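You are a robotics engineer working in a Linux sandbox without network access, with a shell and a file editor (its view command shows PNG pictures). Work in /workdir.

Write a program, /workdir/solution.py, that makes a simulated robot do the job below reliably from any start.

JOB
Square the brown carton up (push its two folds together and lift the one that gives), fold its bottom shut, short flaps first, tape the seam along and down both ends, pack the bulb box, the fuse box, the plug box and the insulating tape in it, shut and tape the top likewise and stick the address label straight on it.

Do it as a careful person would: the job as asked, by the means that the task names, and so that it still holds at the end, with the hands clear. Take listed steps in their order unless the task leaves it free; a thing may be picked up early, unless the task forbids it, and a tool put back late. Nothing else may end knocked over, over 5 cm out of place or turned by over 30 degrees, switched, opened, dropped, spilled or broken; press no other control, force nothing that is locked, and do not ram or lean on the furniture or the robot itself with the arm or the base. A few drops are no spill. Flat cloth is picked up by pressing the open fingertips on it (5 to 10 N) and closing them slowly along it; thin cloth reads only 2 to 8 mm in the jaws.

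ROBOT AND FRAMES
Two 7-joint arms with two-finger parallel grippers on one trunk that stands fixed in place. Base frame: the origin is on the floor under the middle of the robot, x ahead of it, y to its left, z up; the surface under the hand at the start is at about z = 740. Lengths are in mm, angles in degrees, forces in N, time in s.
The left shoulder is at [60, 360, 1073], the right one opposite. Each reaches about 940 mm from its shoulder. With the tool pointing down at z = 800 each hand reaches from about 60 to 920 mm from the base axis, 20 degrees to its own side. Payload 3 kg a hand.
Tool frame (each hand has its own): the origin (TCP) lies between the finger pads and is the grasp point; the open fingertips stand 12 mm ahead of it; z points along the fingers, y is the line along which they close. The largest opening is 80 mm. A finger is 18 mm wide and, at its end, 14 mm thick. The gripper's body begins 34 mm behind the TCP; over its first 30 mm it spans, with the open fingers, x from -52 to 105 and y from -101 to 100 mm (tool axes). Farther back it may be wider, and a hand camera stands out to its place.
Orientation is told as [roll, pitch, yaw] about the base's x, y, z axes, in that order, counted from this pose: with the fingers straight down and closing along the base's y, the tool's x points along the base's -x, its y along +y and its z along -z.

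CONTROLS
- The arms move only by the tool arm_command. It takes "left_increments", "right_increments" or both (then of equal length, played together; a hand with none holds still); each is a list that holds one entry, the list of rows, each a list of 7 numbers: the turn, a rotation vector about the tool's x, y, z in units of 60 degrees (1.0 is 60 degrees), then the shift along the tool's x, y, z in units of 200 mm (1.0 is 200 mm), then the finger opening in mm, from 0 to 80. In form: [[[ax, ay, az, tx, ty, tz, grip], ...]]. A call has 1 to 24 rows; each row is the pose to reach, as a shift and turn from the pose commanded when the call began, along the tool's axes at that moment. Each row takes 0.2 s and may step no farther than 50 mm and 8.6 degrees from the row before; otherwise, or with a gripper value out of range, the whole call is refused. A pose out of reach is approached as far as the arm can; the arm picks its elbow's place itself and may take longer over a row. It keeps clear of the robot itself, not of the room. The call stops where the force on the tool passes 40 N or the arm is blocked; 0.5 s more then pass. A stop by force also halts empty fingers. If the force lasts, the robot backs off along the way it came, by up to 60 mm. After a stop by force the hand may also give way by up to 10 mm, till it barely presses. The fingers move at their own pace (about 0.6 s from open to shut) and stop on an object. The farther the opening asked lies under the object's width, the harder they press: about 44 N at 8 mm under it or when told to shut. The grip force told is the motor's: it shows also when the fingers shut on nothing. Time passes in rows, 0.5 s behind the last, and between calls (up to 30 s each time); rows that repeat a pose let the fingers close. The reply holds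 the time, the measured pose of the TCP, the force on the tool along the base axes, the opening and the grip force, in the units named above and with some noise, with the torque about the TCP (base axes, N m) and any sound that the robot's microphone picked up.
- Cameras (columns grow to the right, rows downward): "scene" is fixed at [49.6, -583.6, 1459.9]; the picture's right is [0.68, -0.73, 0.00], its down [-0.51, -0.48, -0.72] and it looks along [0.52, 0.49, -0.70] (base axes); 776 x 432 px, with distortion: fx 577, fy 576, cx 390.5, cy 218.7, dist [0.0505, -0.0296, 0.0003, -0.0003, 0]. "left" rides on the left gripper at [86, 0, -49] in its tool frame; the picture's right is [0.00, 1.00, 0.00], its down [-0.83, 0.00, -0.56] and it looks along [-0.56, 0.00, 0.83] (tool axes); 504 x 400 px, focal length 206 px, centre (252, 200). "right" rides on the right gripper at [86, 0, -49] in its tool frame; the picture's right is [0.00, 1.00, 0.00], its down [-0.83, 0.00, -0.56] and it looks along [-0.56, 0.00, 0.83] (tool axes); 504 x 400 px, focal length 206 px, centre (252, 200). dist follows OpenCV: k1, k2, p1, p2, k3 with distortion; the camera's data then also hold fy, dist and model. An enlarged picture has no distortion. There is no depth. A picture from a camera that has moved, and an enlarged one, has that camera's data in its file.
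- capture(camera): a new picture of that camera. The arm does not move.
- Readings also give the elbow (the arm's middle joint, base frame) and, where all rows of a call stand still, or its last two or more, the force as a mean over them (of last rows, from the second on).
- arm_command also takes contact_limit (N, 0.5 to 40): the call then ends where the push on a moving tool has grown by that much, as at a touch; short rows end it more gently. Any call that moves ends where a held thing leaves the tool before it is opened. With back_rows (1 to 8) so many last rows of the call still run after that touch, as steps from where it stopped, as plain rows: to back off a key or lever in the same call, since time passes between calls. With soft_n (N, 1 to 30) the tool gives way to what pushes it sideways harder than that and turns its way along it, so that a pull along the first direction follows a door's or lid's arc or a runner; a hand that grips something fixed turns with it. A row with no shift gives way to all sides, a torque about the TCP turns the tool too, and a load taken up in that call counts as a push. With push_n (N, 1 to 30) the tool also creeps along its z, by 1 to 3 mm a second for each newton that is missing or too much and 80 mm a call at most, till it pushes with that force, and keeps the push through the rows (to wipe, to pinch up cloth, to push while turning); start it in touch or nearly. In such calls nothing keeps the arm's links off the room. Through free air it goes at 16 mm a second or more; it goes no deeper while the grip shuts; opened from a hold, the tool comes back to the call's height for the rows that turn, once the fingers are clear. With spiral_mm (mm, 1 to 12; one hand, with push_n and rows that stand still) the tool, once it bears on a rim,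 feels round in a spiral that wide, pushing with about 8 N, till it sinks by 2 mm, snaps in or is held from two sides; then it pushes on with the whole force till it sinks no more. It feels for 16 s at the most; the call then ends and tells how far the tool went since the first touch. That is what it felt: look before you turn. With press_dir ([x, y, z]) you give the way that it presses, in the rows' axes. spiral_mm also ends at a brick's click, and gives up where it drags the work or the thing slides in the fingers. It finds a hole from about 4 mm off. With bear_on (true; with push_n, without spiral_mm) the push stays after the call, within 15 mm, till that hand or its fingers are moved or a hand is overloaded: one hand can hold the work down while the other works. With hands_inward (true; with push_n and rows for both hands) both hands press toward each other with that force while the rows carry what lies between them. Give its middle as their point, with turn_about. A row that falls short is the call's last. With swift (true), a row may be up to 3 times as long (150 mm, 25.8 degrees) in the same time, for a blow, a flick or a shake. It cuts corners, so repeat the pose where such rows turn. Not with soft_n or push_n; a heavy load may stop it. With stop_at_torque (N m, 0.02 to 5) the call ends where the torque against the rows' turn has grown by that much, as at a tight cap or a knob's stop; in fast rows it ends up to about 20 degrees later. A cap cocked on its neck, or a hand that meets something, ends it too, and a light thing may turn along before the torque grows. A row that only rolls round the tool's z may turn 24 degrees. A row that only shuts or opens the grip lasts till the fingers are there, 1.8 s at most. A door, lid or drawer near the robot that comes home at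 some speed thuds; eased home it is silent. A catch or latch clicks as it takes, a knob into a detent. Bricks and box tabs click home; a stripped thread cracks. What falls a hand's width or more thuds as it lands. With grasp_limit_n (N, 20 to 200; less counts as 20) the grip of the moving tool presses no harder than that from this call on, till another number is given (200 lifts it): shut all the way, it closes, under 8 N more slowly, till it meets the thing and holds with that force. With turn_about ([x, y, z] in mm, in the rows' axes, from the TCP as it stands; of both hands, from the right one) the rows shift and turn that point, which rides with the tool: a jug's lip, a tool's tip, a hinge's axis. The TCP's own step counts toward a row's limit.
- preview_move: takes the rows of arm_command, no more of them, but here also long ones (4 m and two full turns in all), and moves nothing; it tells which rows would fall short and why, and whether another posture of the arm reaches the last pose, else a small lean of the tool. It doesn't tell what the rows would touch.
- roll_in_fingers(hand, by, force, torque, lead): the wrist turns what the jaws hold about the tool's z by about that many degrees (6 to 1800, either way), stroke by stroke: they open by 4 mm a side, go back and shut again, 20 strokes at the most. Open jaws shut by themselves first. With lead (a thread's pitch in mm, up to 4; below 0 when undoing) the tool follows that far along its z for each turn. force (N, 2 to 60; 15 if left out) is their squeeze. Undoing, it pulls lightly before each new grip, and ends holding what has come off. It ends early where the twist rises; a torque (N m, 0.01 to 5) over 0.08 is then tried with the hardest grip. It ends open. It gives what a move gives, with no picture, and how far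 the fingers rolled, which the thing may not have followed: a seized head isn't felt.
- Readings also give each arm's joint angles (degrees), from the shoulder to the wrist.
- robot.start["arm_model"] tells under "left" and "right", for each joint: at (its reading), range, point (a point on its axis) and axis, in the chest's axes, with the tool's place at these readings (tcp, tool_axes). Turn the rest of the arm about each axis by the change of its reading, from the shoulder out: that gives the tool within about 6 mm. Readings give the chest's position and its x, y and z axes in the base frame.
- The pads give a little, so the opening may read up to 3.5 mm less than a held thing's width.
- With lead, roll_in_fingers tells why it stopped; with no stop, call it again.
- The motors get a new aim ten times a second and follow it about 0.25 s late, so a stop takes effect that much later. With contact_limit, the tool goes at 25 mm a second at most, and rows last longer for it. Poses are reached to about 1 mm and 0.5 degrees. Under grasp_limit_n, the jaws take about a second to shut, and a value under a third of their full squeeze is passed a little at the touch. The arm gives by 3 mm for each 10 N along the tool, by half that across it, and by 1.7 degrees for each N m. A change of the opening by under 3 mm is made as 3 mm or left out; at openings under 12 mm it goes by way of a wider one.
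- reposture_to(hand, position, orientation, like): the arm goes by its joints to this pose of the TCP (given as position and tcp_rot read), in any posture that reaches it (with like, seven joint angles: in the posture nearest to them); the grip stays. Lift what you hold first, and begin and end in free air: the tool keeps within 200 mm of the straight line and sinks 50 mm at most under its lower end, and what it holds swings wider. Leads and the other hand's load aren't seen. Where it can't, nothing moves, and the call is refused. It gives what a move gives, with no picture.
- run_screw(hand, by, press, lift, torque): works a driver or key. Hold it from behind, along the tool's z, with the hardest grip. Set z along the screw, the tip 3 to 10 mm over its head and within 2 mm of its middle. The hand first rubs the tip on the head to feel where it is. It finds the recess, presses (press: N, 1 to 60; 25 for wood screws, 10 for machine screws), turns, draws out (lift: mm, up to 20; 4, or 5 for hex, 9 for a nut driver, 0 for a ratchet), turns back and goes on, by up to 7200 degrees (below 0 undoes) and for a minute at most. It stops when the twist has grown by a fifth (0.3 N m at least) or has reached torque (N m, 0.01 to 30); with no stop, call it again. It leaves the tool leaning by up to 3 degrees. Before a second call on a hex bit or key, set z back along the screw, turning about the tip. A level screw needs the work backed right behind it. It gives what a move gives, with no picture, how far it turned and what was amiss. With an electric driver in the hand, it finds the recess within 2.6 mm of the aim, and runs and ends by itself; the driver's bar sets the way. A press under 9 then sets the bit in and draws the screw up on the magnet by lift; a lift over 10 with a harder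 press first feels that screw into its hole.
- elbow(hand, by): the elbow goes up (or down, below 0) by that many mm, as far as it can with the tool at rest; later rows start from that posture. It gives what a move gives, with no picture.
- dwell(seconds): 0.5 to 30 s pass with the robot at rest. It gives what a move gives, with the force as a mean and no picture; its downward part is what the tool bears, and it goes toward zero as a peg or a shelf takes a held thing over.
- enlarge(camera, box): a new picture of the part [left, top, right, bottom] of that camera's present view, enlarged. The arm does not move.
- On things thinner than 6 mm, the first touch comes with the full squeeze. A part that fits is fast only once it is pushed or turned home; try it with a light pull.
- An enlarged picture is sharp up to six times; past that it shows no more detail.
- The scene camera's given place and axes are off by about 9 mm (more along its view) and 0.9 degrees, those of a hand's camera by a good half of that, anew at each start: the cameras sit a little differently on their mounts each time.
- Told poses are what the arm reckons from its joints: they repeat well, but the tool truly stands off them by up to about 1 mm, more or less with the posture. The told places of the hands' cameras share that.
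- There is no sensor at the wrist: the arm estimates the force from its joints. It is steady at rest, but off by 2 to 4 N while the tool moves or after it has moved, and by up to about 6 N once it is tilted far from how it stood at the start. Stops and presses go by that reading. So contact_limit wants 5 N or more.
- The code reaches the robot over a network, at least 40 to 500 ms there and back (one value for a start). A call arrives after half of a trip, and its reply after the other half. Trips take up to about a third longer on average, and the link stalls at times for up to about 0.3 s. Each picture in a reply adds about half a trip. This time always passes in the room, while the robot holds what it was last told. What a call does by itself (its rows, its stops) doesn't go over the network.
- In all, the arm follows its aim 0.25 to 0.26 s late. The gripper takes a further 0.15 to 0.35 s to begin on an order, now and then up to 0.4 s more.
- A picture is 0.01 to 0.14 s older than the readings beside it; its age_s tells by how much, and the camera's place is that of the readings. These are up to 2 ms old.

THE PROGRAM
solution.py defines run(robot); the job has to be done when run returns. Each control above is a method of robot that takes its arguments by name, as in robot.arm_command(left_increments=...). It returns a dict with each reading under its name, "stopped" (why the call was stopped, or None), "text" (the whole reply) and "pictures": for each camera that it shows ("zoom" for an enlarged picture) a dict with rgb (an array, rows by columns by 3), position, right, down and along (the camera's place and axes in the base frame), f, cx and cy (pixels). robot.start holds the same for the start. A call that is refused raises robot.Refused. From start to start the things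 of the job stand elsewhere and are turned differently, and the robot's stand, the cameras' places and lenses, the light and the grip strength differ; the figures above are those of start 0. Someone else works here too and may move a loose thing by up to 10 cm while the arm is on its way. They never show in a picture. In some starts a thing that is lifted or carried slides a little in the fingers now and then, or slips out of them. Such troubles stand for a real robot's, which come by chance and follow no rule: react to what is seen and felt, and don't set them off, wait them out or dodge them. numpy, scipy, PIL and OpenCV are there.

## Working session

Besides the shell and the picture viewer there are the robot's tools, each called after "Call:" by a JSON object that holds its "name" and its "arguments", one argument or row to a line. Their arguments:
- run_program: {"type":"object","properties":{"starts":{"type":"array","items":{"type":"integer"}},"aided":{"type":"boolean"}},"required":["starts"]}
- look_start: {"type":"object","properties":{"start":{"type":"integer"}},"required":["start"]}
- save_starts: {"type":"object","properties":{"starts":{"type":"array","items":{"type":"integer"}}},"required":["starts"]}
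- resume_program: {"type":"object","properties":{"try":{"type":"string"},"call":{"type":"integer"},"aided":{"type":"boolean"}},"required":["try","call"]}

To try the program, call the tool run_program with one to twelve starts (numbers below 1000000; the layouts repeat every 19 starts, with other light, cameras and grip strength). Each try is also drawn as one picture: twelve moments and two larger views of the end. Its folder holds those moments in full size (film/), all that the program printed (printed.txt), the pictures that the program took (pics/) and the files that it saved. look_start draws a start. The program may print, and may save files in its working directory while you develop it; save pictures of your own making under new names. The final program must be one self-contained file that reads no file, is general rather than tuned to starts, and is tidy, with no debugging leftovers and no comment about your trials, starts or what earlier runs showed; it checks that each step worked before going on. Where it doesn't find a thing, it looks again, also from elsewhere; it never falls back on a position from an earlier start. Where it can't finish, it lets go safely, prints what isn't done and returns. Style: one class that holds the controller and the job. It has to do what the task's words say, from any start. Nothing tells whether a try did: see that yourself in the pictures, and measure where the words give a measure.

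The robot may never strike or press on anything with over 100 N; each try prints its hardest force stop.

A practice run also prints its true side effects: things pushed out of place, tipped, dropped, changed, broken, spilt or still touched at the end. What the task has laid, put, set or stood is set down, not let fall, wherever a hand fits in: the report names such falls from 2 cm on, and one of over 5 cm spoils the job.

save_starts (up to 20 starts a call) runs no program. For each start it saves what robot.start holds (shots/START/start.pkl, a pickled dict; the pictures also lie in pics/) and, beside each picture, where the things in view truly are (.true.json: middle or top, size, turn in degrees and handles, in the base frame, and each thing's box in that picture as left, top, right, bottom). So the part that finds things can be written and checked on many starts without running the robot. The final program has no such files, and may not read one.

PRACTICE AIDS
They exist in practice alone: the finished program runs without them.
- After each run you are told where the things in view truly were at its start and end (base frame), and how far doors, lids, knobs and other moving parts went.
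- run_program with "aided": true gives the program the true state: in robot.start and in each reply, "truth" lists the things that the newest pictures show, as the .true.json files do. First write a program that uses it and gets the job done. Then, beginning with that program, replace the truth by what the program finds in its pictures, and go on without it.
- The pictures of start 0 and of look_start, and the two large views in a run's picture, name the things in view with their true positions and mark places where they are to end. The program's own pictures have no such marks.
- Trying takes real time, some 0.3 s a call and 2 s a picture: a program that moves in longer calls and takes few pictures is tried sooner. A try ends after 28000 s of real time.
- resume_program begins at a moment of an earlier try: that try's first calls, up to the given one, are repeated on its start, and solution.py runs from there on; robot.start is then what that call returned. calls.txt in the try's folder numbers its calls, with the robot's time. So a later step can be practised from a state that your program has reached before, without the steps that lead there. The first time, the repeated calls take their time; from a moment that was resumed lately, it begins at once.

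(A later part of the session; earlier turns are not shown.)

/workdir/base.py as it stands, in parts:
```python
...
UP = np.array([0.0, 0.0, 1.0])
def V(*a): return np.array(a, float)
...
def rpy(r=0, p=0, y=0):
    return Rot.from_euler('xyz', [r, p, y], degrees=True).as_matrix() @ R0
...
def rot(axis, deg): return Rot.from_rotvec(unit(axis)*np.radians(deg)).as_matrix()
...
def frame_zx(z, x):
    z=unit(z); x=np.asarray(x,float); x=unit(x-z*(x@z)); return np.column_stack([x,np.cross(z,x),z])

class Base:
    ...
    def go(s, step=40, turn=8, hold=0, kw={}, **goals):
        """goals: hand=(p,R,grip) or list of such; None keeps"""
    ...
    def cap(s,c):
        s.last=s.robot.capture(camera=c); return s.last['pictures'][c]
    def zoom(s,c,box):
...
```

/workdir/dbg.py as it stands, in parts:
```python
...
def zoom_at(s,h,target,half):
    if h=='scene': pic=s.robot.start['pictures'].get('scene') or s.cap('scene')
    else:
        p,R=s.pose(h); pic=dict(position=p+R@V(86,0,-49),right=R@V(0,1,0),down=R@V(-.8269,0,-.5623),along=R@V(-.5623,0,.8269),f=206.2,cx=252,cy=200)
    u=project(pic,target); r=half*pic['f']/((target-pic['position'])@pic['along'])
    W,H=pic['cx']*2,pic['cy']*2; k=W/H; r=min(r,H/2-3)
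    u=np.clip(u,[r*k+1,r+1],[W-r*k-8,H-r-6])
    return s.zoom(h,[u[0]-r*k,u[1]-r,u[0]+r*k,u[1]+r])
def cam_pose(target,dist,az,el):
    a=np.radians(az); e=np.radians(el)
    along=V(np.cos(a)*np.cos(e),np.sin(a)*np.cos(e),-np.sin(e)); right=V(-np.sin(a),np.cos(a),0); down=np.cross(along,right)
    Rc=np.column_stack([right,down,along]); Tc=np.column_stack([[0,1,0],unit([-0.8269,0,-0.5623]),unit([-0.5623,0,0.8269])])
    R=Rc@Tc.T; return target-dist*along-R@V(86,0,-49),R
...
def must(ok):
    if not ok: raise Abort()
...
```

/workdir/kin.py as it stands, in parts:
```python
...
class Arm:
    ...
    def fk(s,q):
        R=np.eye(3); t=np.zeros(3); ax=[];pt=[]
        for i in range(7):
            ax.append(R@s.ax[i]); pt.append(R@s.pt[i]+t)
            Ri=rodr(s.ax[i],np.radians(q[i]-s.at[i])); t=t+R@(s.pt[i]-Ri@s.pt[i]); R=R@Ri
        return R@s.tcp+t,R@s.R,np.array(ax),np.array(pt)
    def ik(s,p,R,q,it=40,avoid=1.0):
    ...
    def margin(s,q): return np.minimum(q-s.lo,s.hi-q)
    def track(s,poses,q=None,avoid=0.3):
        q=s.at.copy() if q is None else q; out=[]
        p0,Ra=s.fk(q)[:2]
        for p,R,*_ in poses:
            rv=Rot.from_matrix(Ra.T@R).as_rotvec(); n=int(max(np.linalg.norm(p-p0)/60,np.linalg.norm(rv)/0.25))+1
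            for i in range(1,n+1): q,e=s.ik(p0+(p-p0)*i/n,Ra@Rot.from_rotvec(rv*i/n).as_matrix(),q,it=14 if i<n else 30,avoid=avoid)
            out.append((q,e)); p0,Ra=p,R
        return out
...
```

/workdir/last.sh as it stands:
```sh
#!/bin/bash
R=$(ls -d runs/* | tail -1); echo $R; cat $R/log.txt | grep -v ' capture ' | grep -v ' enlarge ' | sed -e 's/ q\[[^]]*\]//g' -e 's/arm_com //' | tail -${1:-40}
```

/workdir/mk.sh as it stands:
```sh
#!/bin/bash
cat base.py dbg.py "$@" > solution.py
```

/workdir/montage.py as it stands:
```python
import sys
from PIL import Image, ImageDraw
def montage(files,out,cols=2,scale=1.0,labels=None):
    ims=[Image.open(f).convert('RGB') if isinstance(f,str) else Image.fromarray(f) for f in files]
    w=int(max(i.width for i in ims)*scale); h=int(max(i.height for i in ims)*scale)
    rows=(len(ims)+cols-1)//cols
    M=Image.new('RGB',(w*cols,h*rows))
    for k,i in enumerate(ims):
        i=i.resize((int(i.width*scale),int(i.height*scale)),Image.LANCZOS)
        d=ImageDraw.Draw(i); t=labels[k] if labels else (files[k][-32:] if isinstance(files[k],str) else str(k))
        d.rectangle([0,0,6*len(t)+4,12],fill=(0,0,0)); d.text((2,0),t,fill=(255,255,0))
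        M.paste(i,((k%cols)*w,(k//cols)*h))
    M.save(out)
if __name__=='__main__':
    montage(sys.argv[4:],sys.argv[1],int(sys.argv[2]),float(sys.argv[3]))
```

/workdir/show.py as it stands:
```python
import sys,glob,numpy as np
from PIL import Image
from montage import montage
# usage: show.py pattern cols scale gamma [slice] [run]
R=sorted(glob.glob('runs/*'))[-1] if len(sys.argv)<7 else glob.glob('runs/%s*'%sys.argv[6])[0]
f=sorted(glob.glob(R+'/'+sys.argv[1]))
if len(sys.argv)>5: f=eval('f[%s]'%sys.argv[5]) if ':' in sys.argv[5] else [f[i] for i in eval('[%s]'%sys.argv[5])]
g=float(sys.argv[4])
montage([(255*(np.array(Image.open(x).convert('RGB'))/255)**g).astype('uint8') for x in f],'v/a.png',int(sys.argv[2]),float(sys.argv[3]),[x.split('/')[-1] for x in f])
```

Call:
{"name": "run_program", "arguments": {
  "starts": [15],
  "aided": true
}}

```text
start 15: the program crashed; ended at 44 s after 23 calls; force stops 0; side effects: tape gun is still touched; picture: runs/015_start15/film.png
truly, at the start (base frame, mm): brown carton middle [427.0, -180.0, 742.0], turned -83.0 degrees; bulb box middle [330.0, 7.0, 760.0], turned -36.0 degrees; brown carton inside top [383.0, -186.0, 818.0], turned -83.0 degrees; fuse box middle [395.0, 105.0, 752.0], turned -99.0 degrees; plug box middle [560.0, 116.0, 760.0], turned -168.0 degrees; insulating tape middle [430.0, 17.0, 749.0], turned 88.0 degrees; address label middle [575.0, -6.0, 815.0], turned -111.0 degrees; label feeder middle [599.0, -15.0, 777.0], turned -111.0 degrees; brown carton back top flap middle [533.0, -319.0, 751.0], turned to 0.0 degrees (shut 90.0, open 0.0); brown carton back wall middle [445.0, -329.0, 751.0], turned to 178.0 degrees (shut 90.0, open 0.0); box file middle [813.0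, 65.0, 890.0], turned -88.0 degrees; brown carton right top flap middle [533.0, -354.0, 744.0], turned to -0.0 degrees (shut 90.0, open 0.0); brown carton right wall middle [449.0, -364.0, 744.0], turned to 2.0 degrees (shut 90.0, open 0.0); brown carton back bottom flap middle [356.0, -340.0, 751.0], turned to 0.0 degrees (shut 90.0, open 0.0); brown carton right bottom flap middle [364.0, -374.0, 744.0], turned to -0.0 degrees (shut 90.0, open 0.0); brown carton front top flap middle [515.0, -170.0, 742.0], turned to 0.0 degrees (shut 90.0, open 0.0)
truly, at the end (base frame, mm): brown carton middle [427.0, -180.0, 742.0], turned -83.0 degrees; bulb box middle [330.0, 7.0, 760.0], turned -36.0 degrees; fuse box middle [395.0, 105.0, 752.0], turned -99.0 degrees; plug box middle [560.0, 116.0, 760.0], turned -168.0 degrees; insulating tape middle [430.0, 17.0, 749.0], turned 88.0 degrees; address label middle [575.0, -6.0, 815.0], turned -111.0 degrees; red tape gun middle [485.0, -301.0, 1067.0], turned 0.0 degrees; brown carton back wall middle [445.0, -329.0, 751.0], turned to 178.0 degrees (shut 90.0, open 0.0); brown carton back bottom flap middle [356.0, -340.0, 751.0], turned to 0.0 degrees (shut 90.0, open 0.0); brown carton right wall middle [449.0, -364.0, 744.0], turned to 2.0 degrees (shut 90.0, open 0.0); brown carton right bottom flap middle [364.0, -374.0, 744.0], turned to -0.0 degrees (shut 90.0, open 0.0); brown carton left wall middle [423.0, -145.0, 748.0], turned to 2.0 degrees (shut 90.0, open 0.0); brown carton front bottom flap middle [339.0, -191.0, 742.0], turned to 0.0 degrees (shut 90.0, open 0.0); brown carton front top flap middle [515.0, -170.0, 742.0], turned to 0.0 degrees (shut 90.0, open 0.0); brown carton left bottom flap middle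 [338.0, -156.0, 748.0], turned to 0.0 degrees (shut 90.0, open 0.0); brown carton left top flap middle [507.0, -135.0, 748.0], turned to 0.0 degrees (shut 90.0, open 0.0)
truly, parts that move: brown carton back top flap turns from 90 (shut) to 0 (open) degrees: 0 at the start, 0 to 0 on the way, 0 at the end; brown carton back wall turns from 90 (shut) to 0 (open) degrees: 178 at the start, 178 to 178 on the way, 178 at the end; brown carton right top flap turns from 90 (shut) to 0 (open) degrees: -0 at the start, -0 to -0 on the way, -0 at the end; brown carton right wall turns from 90 (shut) to 0 (open) degrees: 2 at the start, 2 to 2 on the way, 2 at the end; brown carton back bottom flap turns from 90 (shut) to 0 (open) degrees: 0 at the start, 0 to 0 on the way, 0 at the end; brown carton right bottom flap turns from 90 (shut) to 0 (open) degrees: -0 at the start, -0 to -0 on the way, -0 at the end; brown carton front top flap turns from 90 (shut) to 0 (open) degrees: 0 at the start, 0 to 0 on the way, 0 at the end; brown carton left top flap turns from 90 (shut) to 0 (open) degrees: 0 at the start, 0 to 0 on the way, 0 at the end
Traceback (most recent call last):
  File "solution.py", line 141, in run
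    try: main(s,L)
         ~~~~^^^^^
  File "solution.py", line 164, in main
    zoom_at(s,'left',V(520,-300,1050),170);L.note(L.truth.get('red tape gun'))
    ~~~~~~~^^^^^^^^^^^^^^^^^^^^^^^^^^^^^^^
  File "solution.py", line 126, in zoom_at
    p,R=s.pose(h); pic=dict(position=p+R@V(86,0,-49),right=R@V(0,1,0),down=R@V(-.8269,0,-.5623),along=R@V(-.5623,0,.8269),f=206.2,cx=252,cy=200)
        ~~~~~~^^^
  File "solution.py", line 25, in pose
    return V(*s.last[h+'_position']), rpy(*s.last[h+'_tcp_rot'])
              ~~~~~~^^^^^^^^^^^^^^^
KeyError: 'left_position'
```

```bash
cd /workdir && sed -i "s/s.last=s.robot.capture(camera=c); return s.last\['pictures'\]\[c\]/return s.robot.capture(camera=c)['pictures'][c]/" base.py && ./last.sh 40 | cut -c1-260; python3 show.py 'pics/*zoom.png' 2 1.2 0.8
```

```text
runs/015_start15
1 t4.4   |l [480.2 41.6 1144.7] [0.1 -55.9 -90.0] F[2.0 3.2 -0.1] T[0.01 -0.05 -0.12] w80.1 g0 |r [479.5 -250.3 1050.1] [0.0 0.0 0.1] F[-0.7 0.1 1.3] T[-0.02 -0.08 -0.12] w80.1 g0
3 t7.8   |r [479.7 -250.1 1049.8] [0.1 0.1 90.0] F[0.2 -1.1 1.5] T[0.05 0.09 -0.04] w80.1 g0
5 t11.1   |r [480.0 -250.5 1049.5] [0.1 0.1 -0.2] F[-0.1 0.2 2.5] T[-0.01 0.1 -0.1] w80.1 g0
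6 t14.1   |r [479.9 -250.0 1049.6] [0.0 0.0 -90.3] F[-0.6 -0.5 0.3] T[-0.01 0.03 -0.02] w80.1 g0
8 t17.3   |r [479.6 -250.0 1050.0] [0.1 0.1 0.3] F[0.4 -0.1 0.6] T[-0.02 0.13 -0.02] w80.1 g0
9 t20.4   |r [479.5 -250.1 1050.0] [90.2 0.1 -0.2] F[-2.5 0.1 0.3] T[-0.16 0.09 -0.37] w80.1 g0
11 t23.6   |r [480.1 -250.7 1049.5] [0.0 0.1 0.0] F[0.1 -0.9 1.8] T[0.07 0.06 -0.06] w80.1 g0
12 t26.5   |r [465.9 -605.9 968.3] [0.1 0.2 10.8] F[-0.4 0.2 1.3] T[0.07 -0.01 -0.03] w60.1 g0
14 t29.3   |r [466.3 -605.6 768.4] [0.1 0.1 10.8] F[-0.1 0.1 2.6] T[-0.06 0.08 0.01] w60.1 g0
15 t31.7   |r [465.9 -605.5 768.4] [0.0 0.3 10.8] F[-2.3 -0.3 3.0] T[-0.09 0.22 -0.03] w22.1 g33
16 dwell t33.4 {'seconds': 1}  |l [480.1 41.5 1144.3] [0.2 -56.0 -90.1] F[2.4 1.8 -0.3] T[-0.06 0.07 -0.15] w80.1 g0 |r [465.9 -605.6 768.4] [0.0 0.4 10.8] F[-1.6 -0.7 2.9] T[0.28 0.21 0.08] w22.1 g33
18 t36.0   |r [465.6 -605.8 828.8] [0.2 0.1 11.0] F[0.0 -1.6 -2.4] T[-0.01 0.41 -0.16] w22.1 g33
# {'name': 'red tape gun', 'centre': [517.0, -578.0, 830.0], 'size': [307.0, 125.0, 58.0], 'yaw': 11.0, 'tilt': 0, 'foot_top_z': [800.0, 860.0], 'handles': [[428.0, -613.0, 829.0]]}
20 t38.8   |r [465.8 -605.7 968.5] [0.1 0.0 11.0] F[-1.4 -0.5 -2.6] T[-0.18 0.23 -0.19] w22.1 g33
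# {'name': 'red tape gun', 'centre': [517.0, -578.0, 970.0], 'size': [307.0, 125.0, 58.0], 'yaw': 11.0, 'tilt': 0, 'foot_top_z': [940.0, 1000.0], 'handles': [[428.0, -613.0, 969.0]]}
22 t44.0   |r [429.5 -300.4 1049.8] [90.0 0.3 -0.1] F[-1.4 -1.2 -4.3] T[-0.12 0.28 -0.3] w22.1 g33
# {'name': 'red tape gun', 'centre': [485.0, -301.0, 1067.0], 'size': [307.0, 125.0, 58.0], 'yaw': 0.0, 'tilt': 90, 'foot_top_z': [1004.0, 1130.0], 'handles': [[391.0, -301.0, 1050.0]]}
```

View /workdir/v/a.png

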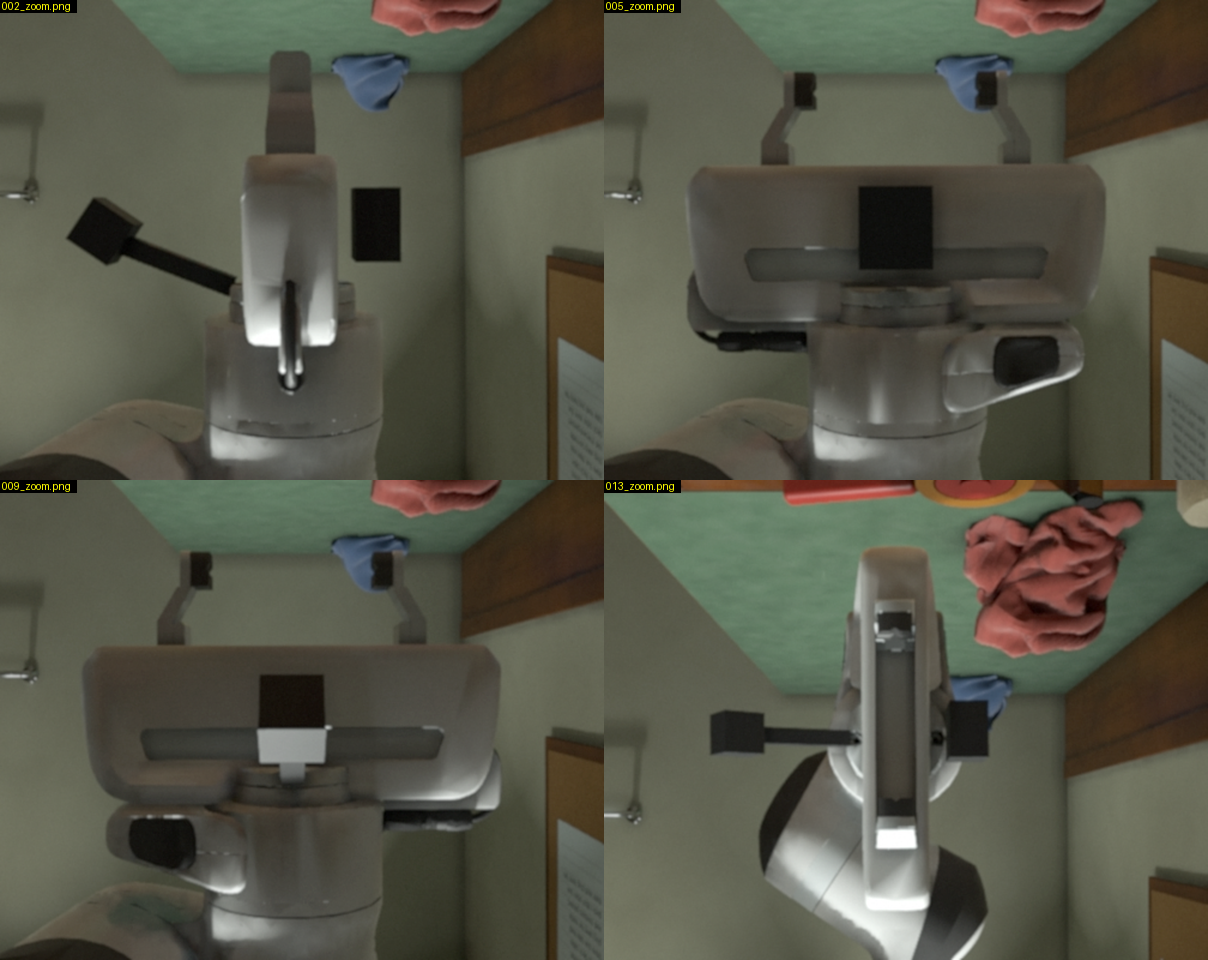

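```bash
cd /workdir
cat > k1.py <<'E'
from kin import *
def press_pose(C,ex,sg,half,beta,tilt,grip=60):
    n=-sg*ex; b=np.radians(beta)
    z=n*np.sin(b)-UP*np.cos(b); x=-n*np.cos(b)-UP*np.sin(b)
    R=rot(-ex,tilt)@frame_zx(z,x)
    return C+sg*ex*half-R@V(-9,0,12),R,grip
rng=np.random.default_rng(0)
def best(h,p,R):
    A=ARM[h]; out=[]
    for k in range(25):
        q,e=A.ik(p,R,A.lo+(A.hi-A.lo)*rng.random(7),it=80,avoid=1.5)
        if e<2: out.append((A.margin(q).min(),q))
    out.sort(key=lambda x:-x[0]); return out
for psi in (-60,-90,-120):
  for C in (V(450,-250,825),V(560,-250,825)):
    a=np.radians(psi); ex=V(np.cos(a),np.sin(a),0)
    for t in (-45,45):
      for h,sg in (('left',-1),('right',1)):
        p,R,g=press_pose(C,ex,sg,110,42,t)
        q,e=ARM[h].track([(press_pose(C+UP*150,ex,sg,130,42,0)),(p,R)],avoid=1)[-1]
        b=best(h,p,R)
        print(psi,C,t,h[0],'track',q.round().astype(int),'err %.0f'%e,'| best',*(('%.0f'%b[0][0],b[0][1].round().astype(int),ARM[h].fk(b[0][1])[3][3].round()) if b else ('none',)))
E
time python3 k1.py
```

```text
-60 [ 450. -250.  825.] -45 l track [124  66 -54 133  24 -22   0] err 0 | best 34 [  16   40   47  128 -130   61   83] [ 280.  233. 1278.]
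-60 [ 450. -250.  825.] -45 r track [ -86   52   63  141   18   34 -181] err 0 | best 32 [  88  -62 -115  142   -3   32 -166] [ 125. -659. 1189.]
-60 [ 450. -250.  825.] 45 l track [-17  72  63 133  -1 -13 -29] err 0 | best 52 [  13   37   39  122  106   26 -103] [ 285.  255. 1285.]
-60 [ 450. -250.  825.] 45 r track [  12   43  -21  100   23   99 -122] err 0 | best 58 [  -5   41   -1  101   14   96 -114] [ 328. -385. 1258.]
-60 [ 560. -250.  825.] -45 l track [105  67 -52 122  13 -26  -1] err 0 | best 30 [  18   42   36  115 -134   47   80] [ 292.  232. 1264.]
-60 [ 560. -250.  825.] -45 r track [ -65   52   53  120   28   41 -182] err 0 | best 38 [ -72   61   60  121   10   38 -170] [ 218. -621. 1189.]
-60 [ 560. -250.  825.] 45 l track [ -6  58  56 111  60  13 -75] err 0 | best 61 [ 41  38   1 109  98  46 -85] [ 256.  190. 1271.]
-60 [ 560. -250.  825.] 45 r track [  -1   61   -8   63   20  114 -112] err 0 | best 38 [ -11   61    8   63    9  112 -106] [ 373. -408. 1154.]
-90 [ 450. -250.  825.] -45 l track [ 122   68  -64  124  163   40 -161] err 0 | best 2 [ 155  -81 -112  125 -162   42   34] [ 379.  426. 1093.]
-90 [ 450. -250.  825.] -45 r track [  70   73  -74  161  135  116 -197] err 0 | best 17 [  68  -74 -128  157  -71    5 -108] [  -0. -679. 1109.]
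-90 [ 450. -250.  825.] 45 l track [ 22  41  18 106  60  56 -81] err 0 | best 55 [ 62  44 -29 105  85  79 -87] [ 221.  137. 1249.]
-90 [ 450. -250.  825.] 45 r track [  14   33  -31  122   42   90 -118] err 0 | best 53 [  31   43  -49  121   50   99 -125] [ 309. -283. 1269.]
-90 [ 560. -250.  825.] -45 l track [ 15  56  33 116   0 -33 -88] err 59 | best 10 [  96   59  -54  109  154   37 -173] [  96.   58. 1192.]
-90 [ 560. -250.  825.] -45 r track [  60   66  -72  143  130  102 -194] err 0 | best 27 [ -91   68   66  147    6   -2 -159] [ 133. -666. 1160.]
-90 [ 560. -250.  825.] 45 l track [ 16  55  21  83  46  64 -71] err 0 | best 44 [ 43  55 -16  81  73  80 -78] [ 298.  171. 1192.]
-90 [ 560. -250.  825.] 45 r track [   5   45  -22   99   43   97 -109] err 0 | best 57 [-22  42   9 100  27  88 -98] [ 317. -450. 1253.]
-120 [ 450. -250.  825.] -45 l track [  81   45  -40  113  128   55 -189] err 0 | best 28 [ -85  -58  123  115  136   66 -180] [ 102.   63. 1203.]
-120 [ 450. -250.  825.] -45 r track [ -31    2   20  173  145   54 -209] err 74 | best 7 [  71  -44 -109  167  149   28   80] [  58. -611. 1283.]
-120 [ 450. -250.  825.] 45 l track [ 27  66  14  59  34  92 -76] err 0 | best 34 [ 37  65  -5  58  49  97 -80] [ 319.  170. 1131.]
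-120 [ 450. -250.  825.] 45 r track [ -45   17   22  149   48   63 -105] err 0 | best 29 [-128  -53  108  145   79  109 -124] [ 285. -196. 1244.]
-120 [ 560. -250.  825.] -45 l track [  -5   67   56   96   47    4 -172] err 0 | best 34 [-102  -64  127   96  129   66 -175] [ 189.   75. 1166.]
-120 [ 560. -250.  825.] -45 r track [  79   45  -69  160  154   69 -191] err 0 | best 10 [-82  37  64 150 154  29  95] [ 165. -566. 1303.]
-120 [ 560. -250.  825.] 45 l track [ 15  80  38  40   6  99 -66] err 80 | best none
-120 [ 560. -250.  825.] 45 r track [  10   30  -29  129   64   81 -106] err 0 | best 46 [  32   41  -52  128   73   95 -110] [ 302. -286. 1280.]
real	0m12.089s
user	0m11.824s
sys	0m0.090s
```

```bash
cd /workdir && cat > e4.py <<'E'
def main(s,L):
    s.grip['right']=0
    P=V(430,-300,1050)
    cp=cam_pose(P+V(70,0,0),300,-90,0)
    must(s.go(left=cp)); zoom_at(s,'left',P+V(60,29,10),135)
    cp=cam_pose(P+V(185,0,-25),190,-90,0)
    must(s.go(left=cp)); zoom_at(s,'left',P+V(180,29,-20),45)
    cp=cam_pose(P+V(185,0,-25),220,-100,35)
    must(s.go(left=cp)); zoom_at(s,'left',P+V(180,0,-20),55)
    s.go(turn=5,right=(P+V(100,0,-80),rot([0,1,0],-60)@rpy(90,0,0)))
    zoom_at(s,'left',P+V(100,0,-80)+rot([0,1,0],-60)@V(180,0,-20),70)
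E
./mk.sh e4.py; cat runs/015*/calls.txt | tail -3
```

```text
21 38.9 s capture
22 44.0 s arm_command
23 44.2 s capture
```

Call:
{"name": "resume_program", "arguments": {
  "try": "runs/015_start15",
  "call": 22,
  "aided": true
}}

```text
start 15: the program ran to its end; ended at 50 s after 6 calls; force stops 0; side effects: tape gun is still touched; picture: runs/016_start15/film.png
truly, at the start (base frame, mm): brown carton middle [427.0, -180.0, 742.0], turned -83.0 degrees; bulb box middle [330.0, 7.0, 760.0], turned -36.0 degrees; brown carton inside top [383.0, -186.0, 818.0], turned -83.0 degrees; fuse box middle [395.0, 105.0, 752.0], turned -99.0 degrees; plug box middle [560.0, 116.0, 760.0], turned -168.0 degrees; insulating tape middle [430.0, 17.0, 749.0], turned 88.0 degrees; address label middle [575.0, -6.0, 815.0], turned -111.0 degrees; label feeder middle [599.0, -15.0, 777.0], turned -111.0 degrees; brown carton back top flap middle [533.0, -319.0, 751.0], turned to 0.0 degrees (shut 90.0, open 0.0); brown carton back wall middle [445.0, -329.0, 751.0], turned to 178.0 degrees (shut 90.0, open 0.0); box file middle [813.0, 65.0, 890.0], turned -88.0 degrees; brown carton right top flap middle [533.0, -354.0, 744.0], turned to -0.0 degrees (shut 90.0, open 0.0); brown carton right wall middle [449.0, -364.0, 744.0], turned to 2.0 degrees (shut 90.0, open 0.0); brown carton back bottom flap middle [356.0, -340.0, 751.0], turned to 0.0 degrees (shut 90.0, open 0.0); brown carton right bottom flap middle [364.0, -374.0, 744.0], turned to -0.0 degrees (shut 90.0, open 0.0); brown carton front top flap middle [515.0, -170.0, 742.0], turned to 0.0 degrees (shut 90.0, open 0.0)
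truly, at the end (base frame, mm): brown carton middle [427.0, -180.0, 742.0], turned -83.0 degrees; bulb box middle [330.0, 7.0, 760.0], turned -36.0 degrees; fuse box middle [395.0, 105.0, 752.0], turned -99.0 degrees; plug box middle [560.0, 116.0, 760.0], turned -168.0 degrees; insulating tape middle [430.0, 17.0, 749.0], turned 88.0 degrees; address label middle [575.0, -6.0, 815.0], turned -111.0 degrees; red tape gun middle [485.0, -301.0, 1067.0], turned 0.0 degrees; brown carton back wall middle [445.0, -329.0, 751.0], turned to 178.0 degrees (shut 90.0, open 0.0); brown carton back bottom flap middle [356.0, -340.0, 751.0], turned to 0.0 degrees (shut 90.0, open 0.0); brown carton right wall middle [449.0, -364.0, 744.0], turned to 2.0 degrees (shut 90.0, open 0.0); brown carton right bottom flap middle [364.0, -374.0, 744.0], turned to -0.0 degrees (shut 90.0, open 0.0); brown carton left wall middle [423.0, -145.0, 748.0], turned to 2.0 degrees (shut 90.0, open 0.0); brown carton front bottom flap middle [339.0, -191.0, 742.0], turned to 0.0 degrees (shut 90.0, open 0.0); brown carton front top flap middle [515.0, -170.0, 742.0], turned to 0.0 degrees (shut 90.0, open 0.0); brown carton left bottom flap middle [338.0, -156.0, 748.0], turned to 0.0 degrees (shut 90.0, open 0.0); brown carton left top flap middle [507.0, -135.0, 748.0], turned to 0.0 degrees (shut 90.0, open 0.0)
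truly, parts that move: brown carton back top flap turns from 90 (shut) to 0 (open) degrees: 0 at the start, 0 to 0 on the way, 0 at the end; brown carton back wall turns from 90 (shut) to 0 (open) degrees: 178 at the start, 178 to 178 on the way, 178 at the end; brown carton right top flap turns from 90 (shut) to 0 (open) degrees: -0 at the start, -0 to -0 on the way, -0 at the end; brown carton right wall turns from 90 (shut) to 0 (open) degrees: 2 at the start, 2 to 2 on the way, 2 at the end; brown carton back bottom flap turns from 90 (shut) to 0 (open) degrees: 0 at the start, 0 to 0 on the way, 0 at the end; brown carton right bottom flap turns from 90 (shut) to 0 (open) degrees: -0 at the start, -0 to -0 on the way, -0 at the end; brown carton front top flap turns from 90 (shut) to 0 (open) degrees: 0 at the start, 0 to 0 on the way, 0 at the end; brown carton left top flap turns from 90 (shut) to 0 (open) degrees: 0 at the start, 0 to 0 on the way, 0 at the end
```

```bash
cd /workdir && ./last.sh 40 | cut -c1-260; python3 show.py 'pics/*zoom.png' 2 1.3 0.7
```

```text
runs/016_start15
1 t45.5   |l [499.2 -88.8 1092.1] [-0.2 -55.8 -90.0] F[0.9 2.4 1.3] T[0.11 -0.13 -0.02] w80.1 g0
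3 t47.5   |l [613.4 -198.8 1067.1] [-0.4 -55.5 -90.0] F[0.7 1.8 0.3] T[0.08 -0.1 0.0] w80.1 g0
5 t49.6   |l [626.3 -219.1 1132.2] [0.3 -22.0 -100.1] F[-0.2 1.4 -0.5] T[-0.12 -0.13 0.03] w80.1 g0 >>left hand out of reach, approached as far as the arm can: row 5 (row 5: the arm is stretched; short by 3.0 mm and 1.0 degrees)
# ABORT
#  {'backW': 178, 'back bottom': 0, 'rightW': 2, 'back top': 0, 'right bottom': 0, 'right top': 0, 'leftW': 2, 'front bottom': 0, 'front top': 0} {'centre': [427.0, -180.0, 742.0], 'yaw': -83.0, 'tilt': 0}
```

View /workdir/v/a.png

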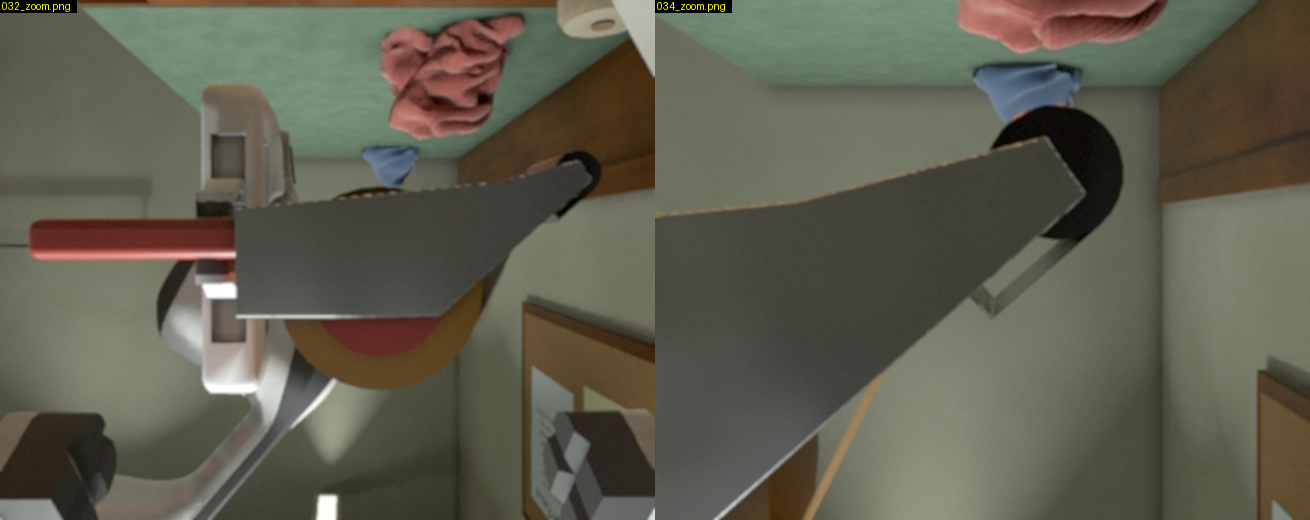

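```bash
cd /workdir && cat >> base.py <<'E'
def backproject(pic,uv,n,d):
    """pixel to the plane n.x=d"""
    uv=np.asarray(uv,float); x=(uv[...,0]-pic['cx'])/pic['f']; y=(uv[...,1]-pic['cy'])/pic.get('fy',pic['f'])
    r=np.asarray(pic['along'])+x[...,None]*np.asarray(pic['right'])+y[...,None]*np.asarray(pic['down'])
    return np.asarray(pic['position'])+r*((d-np.asarray(pic['position'])@n)/(r@n))[...,None]
E
python3 - <<'E'
from base import *
import json
P=V(429.5,-300.4,1049.8)
a=json.load(open('runs/016_start15/pics/032_zoom.json'));b=json.load(open('runs/016_start15/pics/034_zoom.json'))
def f(pic,off,name,u,v,y=27): 
    q=backproject(pic,[(u-off)/1.3,v/1.3],V(0,1,0),P[1]+y)-P; print(name,q[[0,2]].round(1))
for n,u,v,y in [('handle end',30,240,15),('handle lo',100,220,15),('handle hi',100,260,15),('plate a',236,209,29),('plate b',236,317,29),('plate c',440,316,29),('plate tip',577,160,29),('roll bottom',385,389,25),('roll right',482,300,25),('roll top',380,187,25),('roller r',601,172,25)]: f(a,0,n,u,v,y)
for n,u,v,y in [('roller top',1056,105,25),('roller right',1124,172,25),('roller bottom',1056,239,25),('blade tip',992,317,25),('blade base',972,298,25),('tail start',1078,240,25),('plate tip1',1046,137,29),('plate tip2',1086,192,29),('plate knee',795,203,29),('tape a',878,378,25),('tape b',808,518,25)]: f(b,655,n,u,v,y)
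E
```

```text
handle end [-101.5   -0.6]
handle lo [-63.3 -11.6]
handle hi [-63.3  10.2]
plate a [ 13.7 -16.9]
plate b [13.8 39.1]
plate c [119.5  38.5]
plate tip [190.3 -42.3]
roll bottom [91.3 77.5]
roll right [142.2  30.6]
roll top [ 88.6 -28.7]
roller r [204.6 -36.6]
roller top [194.2 -48.3]
roller right [206.2 -36.5]
roller bottom [194.2 -24.6]
blade tip [183.  -10.8]
blade base [179.4 -14.1]
tail start [198.1 -24.4]
plate tip1 [192.2 -42.2]
plate tip2 [199.2 -32.8]
plate knee [149.  -30.7]
tape a [1.629e+02 1.000e-01]
tape b [150.6  24.8]
```

```bash
cd /workdir
cat > gun.py <<'E'
def gun_pose(Pr,T,th):
    t=np.radians(th); u=-UP*np.cos(t)+T*np.sin(t); v=-T*np.cos(t)-UP*np.sin(t)
    return Pr-194.2*u+36.5*v,np.column_stack([-u,v,np.cross(-u,v)]),0
E
cat > e5.py <<'E'
def main(s,L):
    s.grip['right']=0
    T=V(-1,0,0); y=-330
    Rl=rpy(0,-30,-90)
    must(s.go(left=[(V(450,-60,1000),Rl),(V(450,-170,800),Rl,60)],right=[(V(450,-330,1080),gun_pose(V(0,0,0),T,-20)[1])]))
    s.go(step=5,left=(V(450,-170,750),),kw=dict(contact_limit=15))
    must(s.go(right=gun_pose(V(540,y,790),T,-20)))
    def shot(x): zoom_at(s,'left',V(x,y,770),70)
    shot(540)
    s.go(step=2,right=gun_pose(V(540,y,755),T,-20),kw=dict(contact_limit=6))
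    L.dwell(seconds=1); shot(540)
    p=s.cmd['right'][0]
    for d in (10,30,60,100):
        s.go(step=4,right=(p+T*d,),hold=2); 
    shot(480)
    s.go(step=4,right=(p+T*100+UP*15,),hold=2); shot(480)
    s.go(step=4,right=(p+T*130+UP*30,),hold=2); shot(450)
    for th in (0,20,35,50,65):
        s.go(step=8,turn=4,right=gun_pose(V(410,y,795+max(0,th-35)*1.5),T,th),hold=2); shot(440)
    s.go(step=4,right=(s.cmd['right'][0]+UP*40,),hold=2); shot(440)
    s.go(step=10,right=(s.cmd['right'][0]+UP*60,),hold=2); shot(440)
E
./mk.sh gun.py e5.py
```

```text
(no output)
```

Call:
{"name": "resume_program", "arguments": {
  "try": "runs/015_start15",
  "call": 22,
  "aided": true
}}

```text
start 15: the program ran to its end; ended at 91 s after 30 calls; force stops 0; side effects: parcel left top is still touched; tape gun is still touched; picture: runs/017_start15/film.png
truly, at the start (base frame, mm): brown carton middle [427.0, -180.0, 742.0], turned -83.0 degrees; bulb box middle [330.0, 7.0, 760.0], turned -36.0 degrees; brown carton inside top [383.0, -186.0, 818.0], turned -83.0 degrees; fuse box middle [395.0, 105.0, 752.0], turned -99.0 degrees; plug box middle [560.0, 116.0, 760.0], turned -168.0 degrees; insulating tape middle [430.0, 17.0, 749.0], turned 88.0 degrees; address label middle [575.0, -6.0, 815.0], turned -111.0 degrees; label feeder middle [599.0, -15.0, 777.0], turned -111.0 degrees; brown carton back top flap middle [533.0, -319.0, 751.0], turned to 0.0 degrees (shut 90.0, open 0.0); brown carton back wall middle [445.0, -329.0, 751.0], turned to 178.0 degrees (shut 90.0, open 0.0); box file middle [813.0, 65.0, 890.0], turned -88.0 degrees; brown carton right top flap middle [533.0, -354.0, 744.0], turned to -0.0 degrees (shut 90.0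, open 0.0); brown carton right wall middle [449.0, -364.0, 744.0], turned to 2.0 degrees (shut 90.0, open 0.0); brown carton back bottom flap middle [356.0, -340.0, 751.0], turned to 0.0 degrees (shut 90.0, open 0.0); brown carton right bottom flap middle [364.0, -374.0, 744.0], turned to -0.0 degrees (shut 90.0, open 0.0); brown carton front top flap middle [515.0, -170.0, 742.0], turned to 0.0 degrees (shut 90.0, open 0.0)
truly, at the end (base frame, mm): bulb box middle [330.0, 7.0, 760.0], turned -36.0 degrees; brown carton inside top [384.0, -186.0, 818.0], turned -84.0 degrees; address label middle [575.0, -6.0, 815.0], turned -111.0 degrees; brown carton left wall middle [424.0, -146.0, 748.0], turned to 2.0 degrees (shut 90.0, open 0.0); brown carton left top flap middle [508.0, -136.0, 748.0], turned to 0.4 degrees (shut 90.0, open 0.0); brown carton front top flap middle [516.0, -171.0, 742.0], turned to 0.0 degrees (shut 90.0, open 0.0); red tape gun middle [558.0, -331.0, 950.0], turned -180.0 degrees; brown carton left bottom flap middle [340.0, -155.0, 748.0], turned to 0.0 degrees (shut 90.0, open 0.0); brown carton front bottom flap middle [340.0, -191.0, 742.0], turned to -0.0 degrees (shut 90.0, open 0.0); brown carton back wall middle [445.0, -330.0, 751.0], turned to 178.0 degrees (shut 90.0, open 0.0); brown carton back top flap middle [533.0, -320.0, 751.0], turned to 0.5 degrees (shut 90.0, open 0.0); brown carton back bottom flap middle [357.0, -340.0, 751.0], turned to 0.0 degrees (shut 90.0, open 0.0); brown carton right wall middle [449.0, -365.0, 744.0], turned to 2.0 degrees (shut 90.0, open 0.0); brown carton right top flap middle [533.0, -355.0, 744.0], turned to -0.1 degrees (shut 90.0, open 0.0); label feeder middle [599.0, -15.0, 777.0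], turned -111.0 degrees; brown carton right bottom flap middle [364.0, -374.0, 744.0], turned to -0.0 degrees (shut 90.0, open 0.0)
truly, parts that move: brown carton back top flap turns from 90 (shut) to 0 (open) degrees: 0 at the start, 0 to 0.5 on the way, 0.5 at the end; brown carton back wall turns from 90 (shut) to 0 (open) degrees: 178 at the start, 178 to 178 on the way, 178 at the end; brown carton right top flap turns from 90 (shut) to 0 (open) degrees: -0 at the start, -0.1 to -0 on the way, -0.1 at the end; brown carton right wall turns from 90 (shut) to 0 (open) degrees: 2 at the start, 2 to 2 on the way, 2 at the end; brown carton back bottom flap turns from 90 (shut) to 0 (open) degrees: 0 at the start, 0 to 0 on the way, 0 at the end; brown carton right bottom flap turns from 90 (shut) to 0 (open) degrees: -0 at the start, -0 to -0 on the way, -0 at the end; brown carton front top flap turns from 90 (shut) to 0 (open) degrees: 0 at the start, 0 to 0 on the way, 0 at the end; brown carton left wall turns from 90 (shut) to 0 (open) degrees: 2 at the start, 2 to 2 on the way, 2 at the end
```

```bash
cd /workdir && ./last.sh 40 | cut -c1-300; python3 show.py 'pics/*zoom.png' 4 0.7 0.7
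```

```text
runs/017_start15
1 t47.8   |l [448.0 -169.4 799.1] [0.2 -29.9 -90.3] F[0.6 1.1 -0.3] T[-0.1 0.14 -0.06] w60.1 g0 |r [450.2 -330.1 1080.6] [90.0 69.2 0.2] F[-1.4 0.1 -5.2] T[-0.1 0.27 -0.21] w22.1 g33
2 t50.2 {'contact_limit': 15} stopped in row 9 (left hand): the force on the tool changed by as much as was asked; the commanded pose now lies on the row's line, as far along as the tool got |l [448.3 -169.2 765.8] [0.2 -29.9 -90.3] F[-0.2 1.3 1.8] T[0.08 -0.21 0.02] w60.1 g0 >>stopped in row 9 (lef
3 t51.4   |r [509.7 -329.1 986.5] [91.0 68.8 1.0] F[-1.5 0.3 -4.9] T[-0.02 0.33 -0.25] w22.1 g33
5 t55.5 {'contact_limit': 6} stopped in row 16 (right hand): the force on the tool changed by as much as was asked; the commanded pose now lies on the row's line, as far along as the tool got |r [510.0 -329.5 959.7] [90.2 69.0 0.3] F[-1.5 -0.2 -3.9] T[-0.16 0.27 -0.25] w22.1 g33 >>stopped in row 16 
6 dwell t57.2 {'seconds': 1}  |l [448.2 -169.2 765.7] [0.2 -29.9 -90.3] F[-0.1 1.1 -0.3] T[0.0 -0.19 0.02] w60.1 g0 |r [510.0 -329.5 959.7] [90.2 69.0 0.3] F[-1.6 -0.2 -4.1] T[-0.16 0.28 -0.26] w22.1 g33
8 t59.0   |r [499.5 -329.2 959.8] [90.2 68.8 0.3] F[-0.7 -1.0 -2.2] T[0.04 0.03 -0.18] w22.1 g33
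9 t61.0   |r [479.3 -329.5 959.7] [90.4 69.0 0.5] F[-1.3 0.1 -1.6] T[0.06 0.22 -0.19] w22.1 g33
10 t63.7   |r [449.7 -329.3 960.3] [90.1 69.3 0.2] F[-0.6 0.8 2.1] T[-0.06 -0.05 -0.15] w22.1 g33
11 t66.7   |r [409.8 -329.3 960.4] [89.8 69.3 -0.1] F[-0.8 -1.6 -0.1] T[0.05 0.12 -0.12] w22.1 g33
13 t68.8   |r [409.5 -329.2 974.5] [90.4 69.4 0.5] F[-1.7 -0.2 -5.0] T[0.04 0.28 -0.35] w22.1 g33
15 t71.8   |r [379.8 -329.1 990.4] [90.3 69.4 0.4] F[-0.9 -0.1 -4.6] T[-0.05 0.32 -0.19] w22.1 g33
17 t74.9   |r [446.5 -330.2 989.4] [-116.7 90.0 153.3] F[-2.4 0.2 -4.4] T[-0.28 0.19 -0.44] w22.1 g33
19 t77.9   |r [510.4 -330.2 965.0] [-90.1 70.1 179.9] F[-3.2 0.2 -5.9] T[0.03 0.14 -0.4] w22.1 g33
21 t80.5   |r [550.5 -330.1 932.8] [-90.0 54.8 -179.8] F[-2.1 -0.7 -4.4] T[-0.12 -0.02 -0.28] w22.1 g33
23 t82.8   |r [581.5 -329.8 913.8] [-89.9 40.2 -179.8] F[-1.9 1.1 -4.4] T[-0.22 -0.13 -0.26] w22.1 g32
25 t84.8   |r [600.9 -330.1 888.6] [-89.9 25.0 180.0] F[-1.9 0.5 -4.4] T[-0.09 -0.21 -0.26] w22.1 g33
27 t88.0   |r [601.4 -330.1 929.2] [-89.9 25.0 180.0] F[-1.4 -0.6 -6.5] T[0.08 -0.1 -0.33] w22.1 g33
29 t90.4   |r [601.0 -330.0 988.9] [-89.9 25.0 180.0] F[-1.7 -0.1 -5.5] T[0.08 -0.21 -0.36] w22.1 g33
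```

View /workdir/v/a.png

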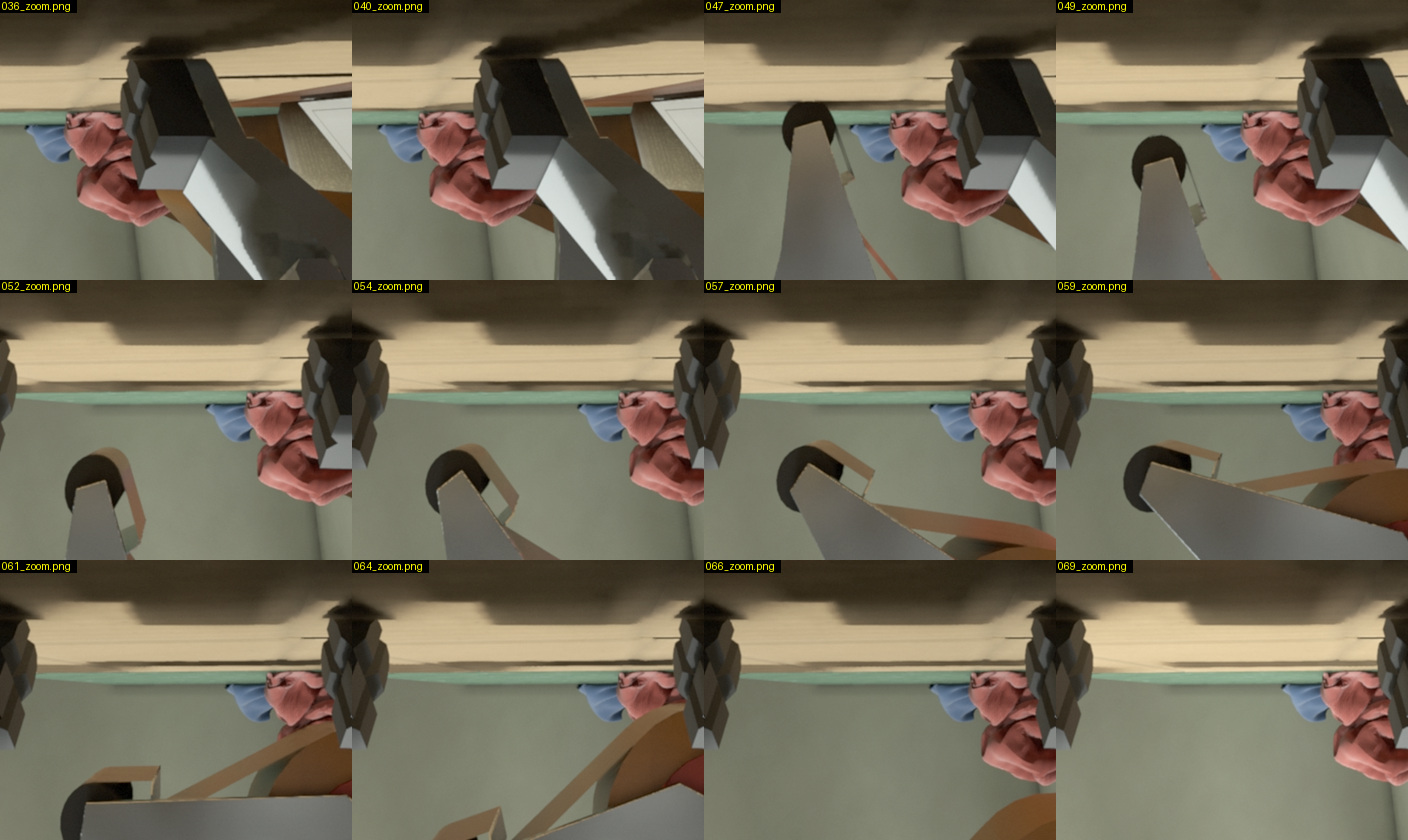

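```bash
cd /workdir && cat > e5.py <<'E'
def main(s,L):
    s.grip['right']=0
    T=V(-1,0,0); y=-330
    Rl=rpy(0,-30,-90)
    must(s.go(left=[(V(480,-60,1000),Rl),(V(480,-170,800),Rl,80)],right=[(V(450,-330,1080),gun_pose(V(0,0,0),T,0)[1])]))
    s.go(step=8,left=(V(480,-170,761),),hold=2)
    def shot(x): zoom_at(s,'left',V(x,y,770),70)
    for th,z in ((0,760),(33,760)):
        must(s.go(right=gun_pose(V(510,y,790),T,th)))
        s.go(step=4,right=gun_pose(V(510,y,z),T,th),hold=5)
        shot(490)
        p=s.cmd['right'][0]
        for d in (10,30,60):
            s.go(step=3,right=(p+T*d,),hold=2); 
        shot(480)
        s.go(step=4,right=(p+T*70+UP*20,),hold=2); shot(480)
E
./mk.sh gun.py e5.py
```

```text
(no output)
```

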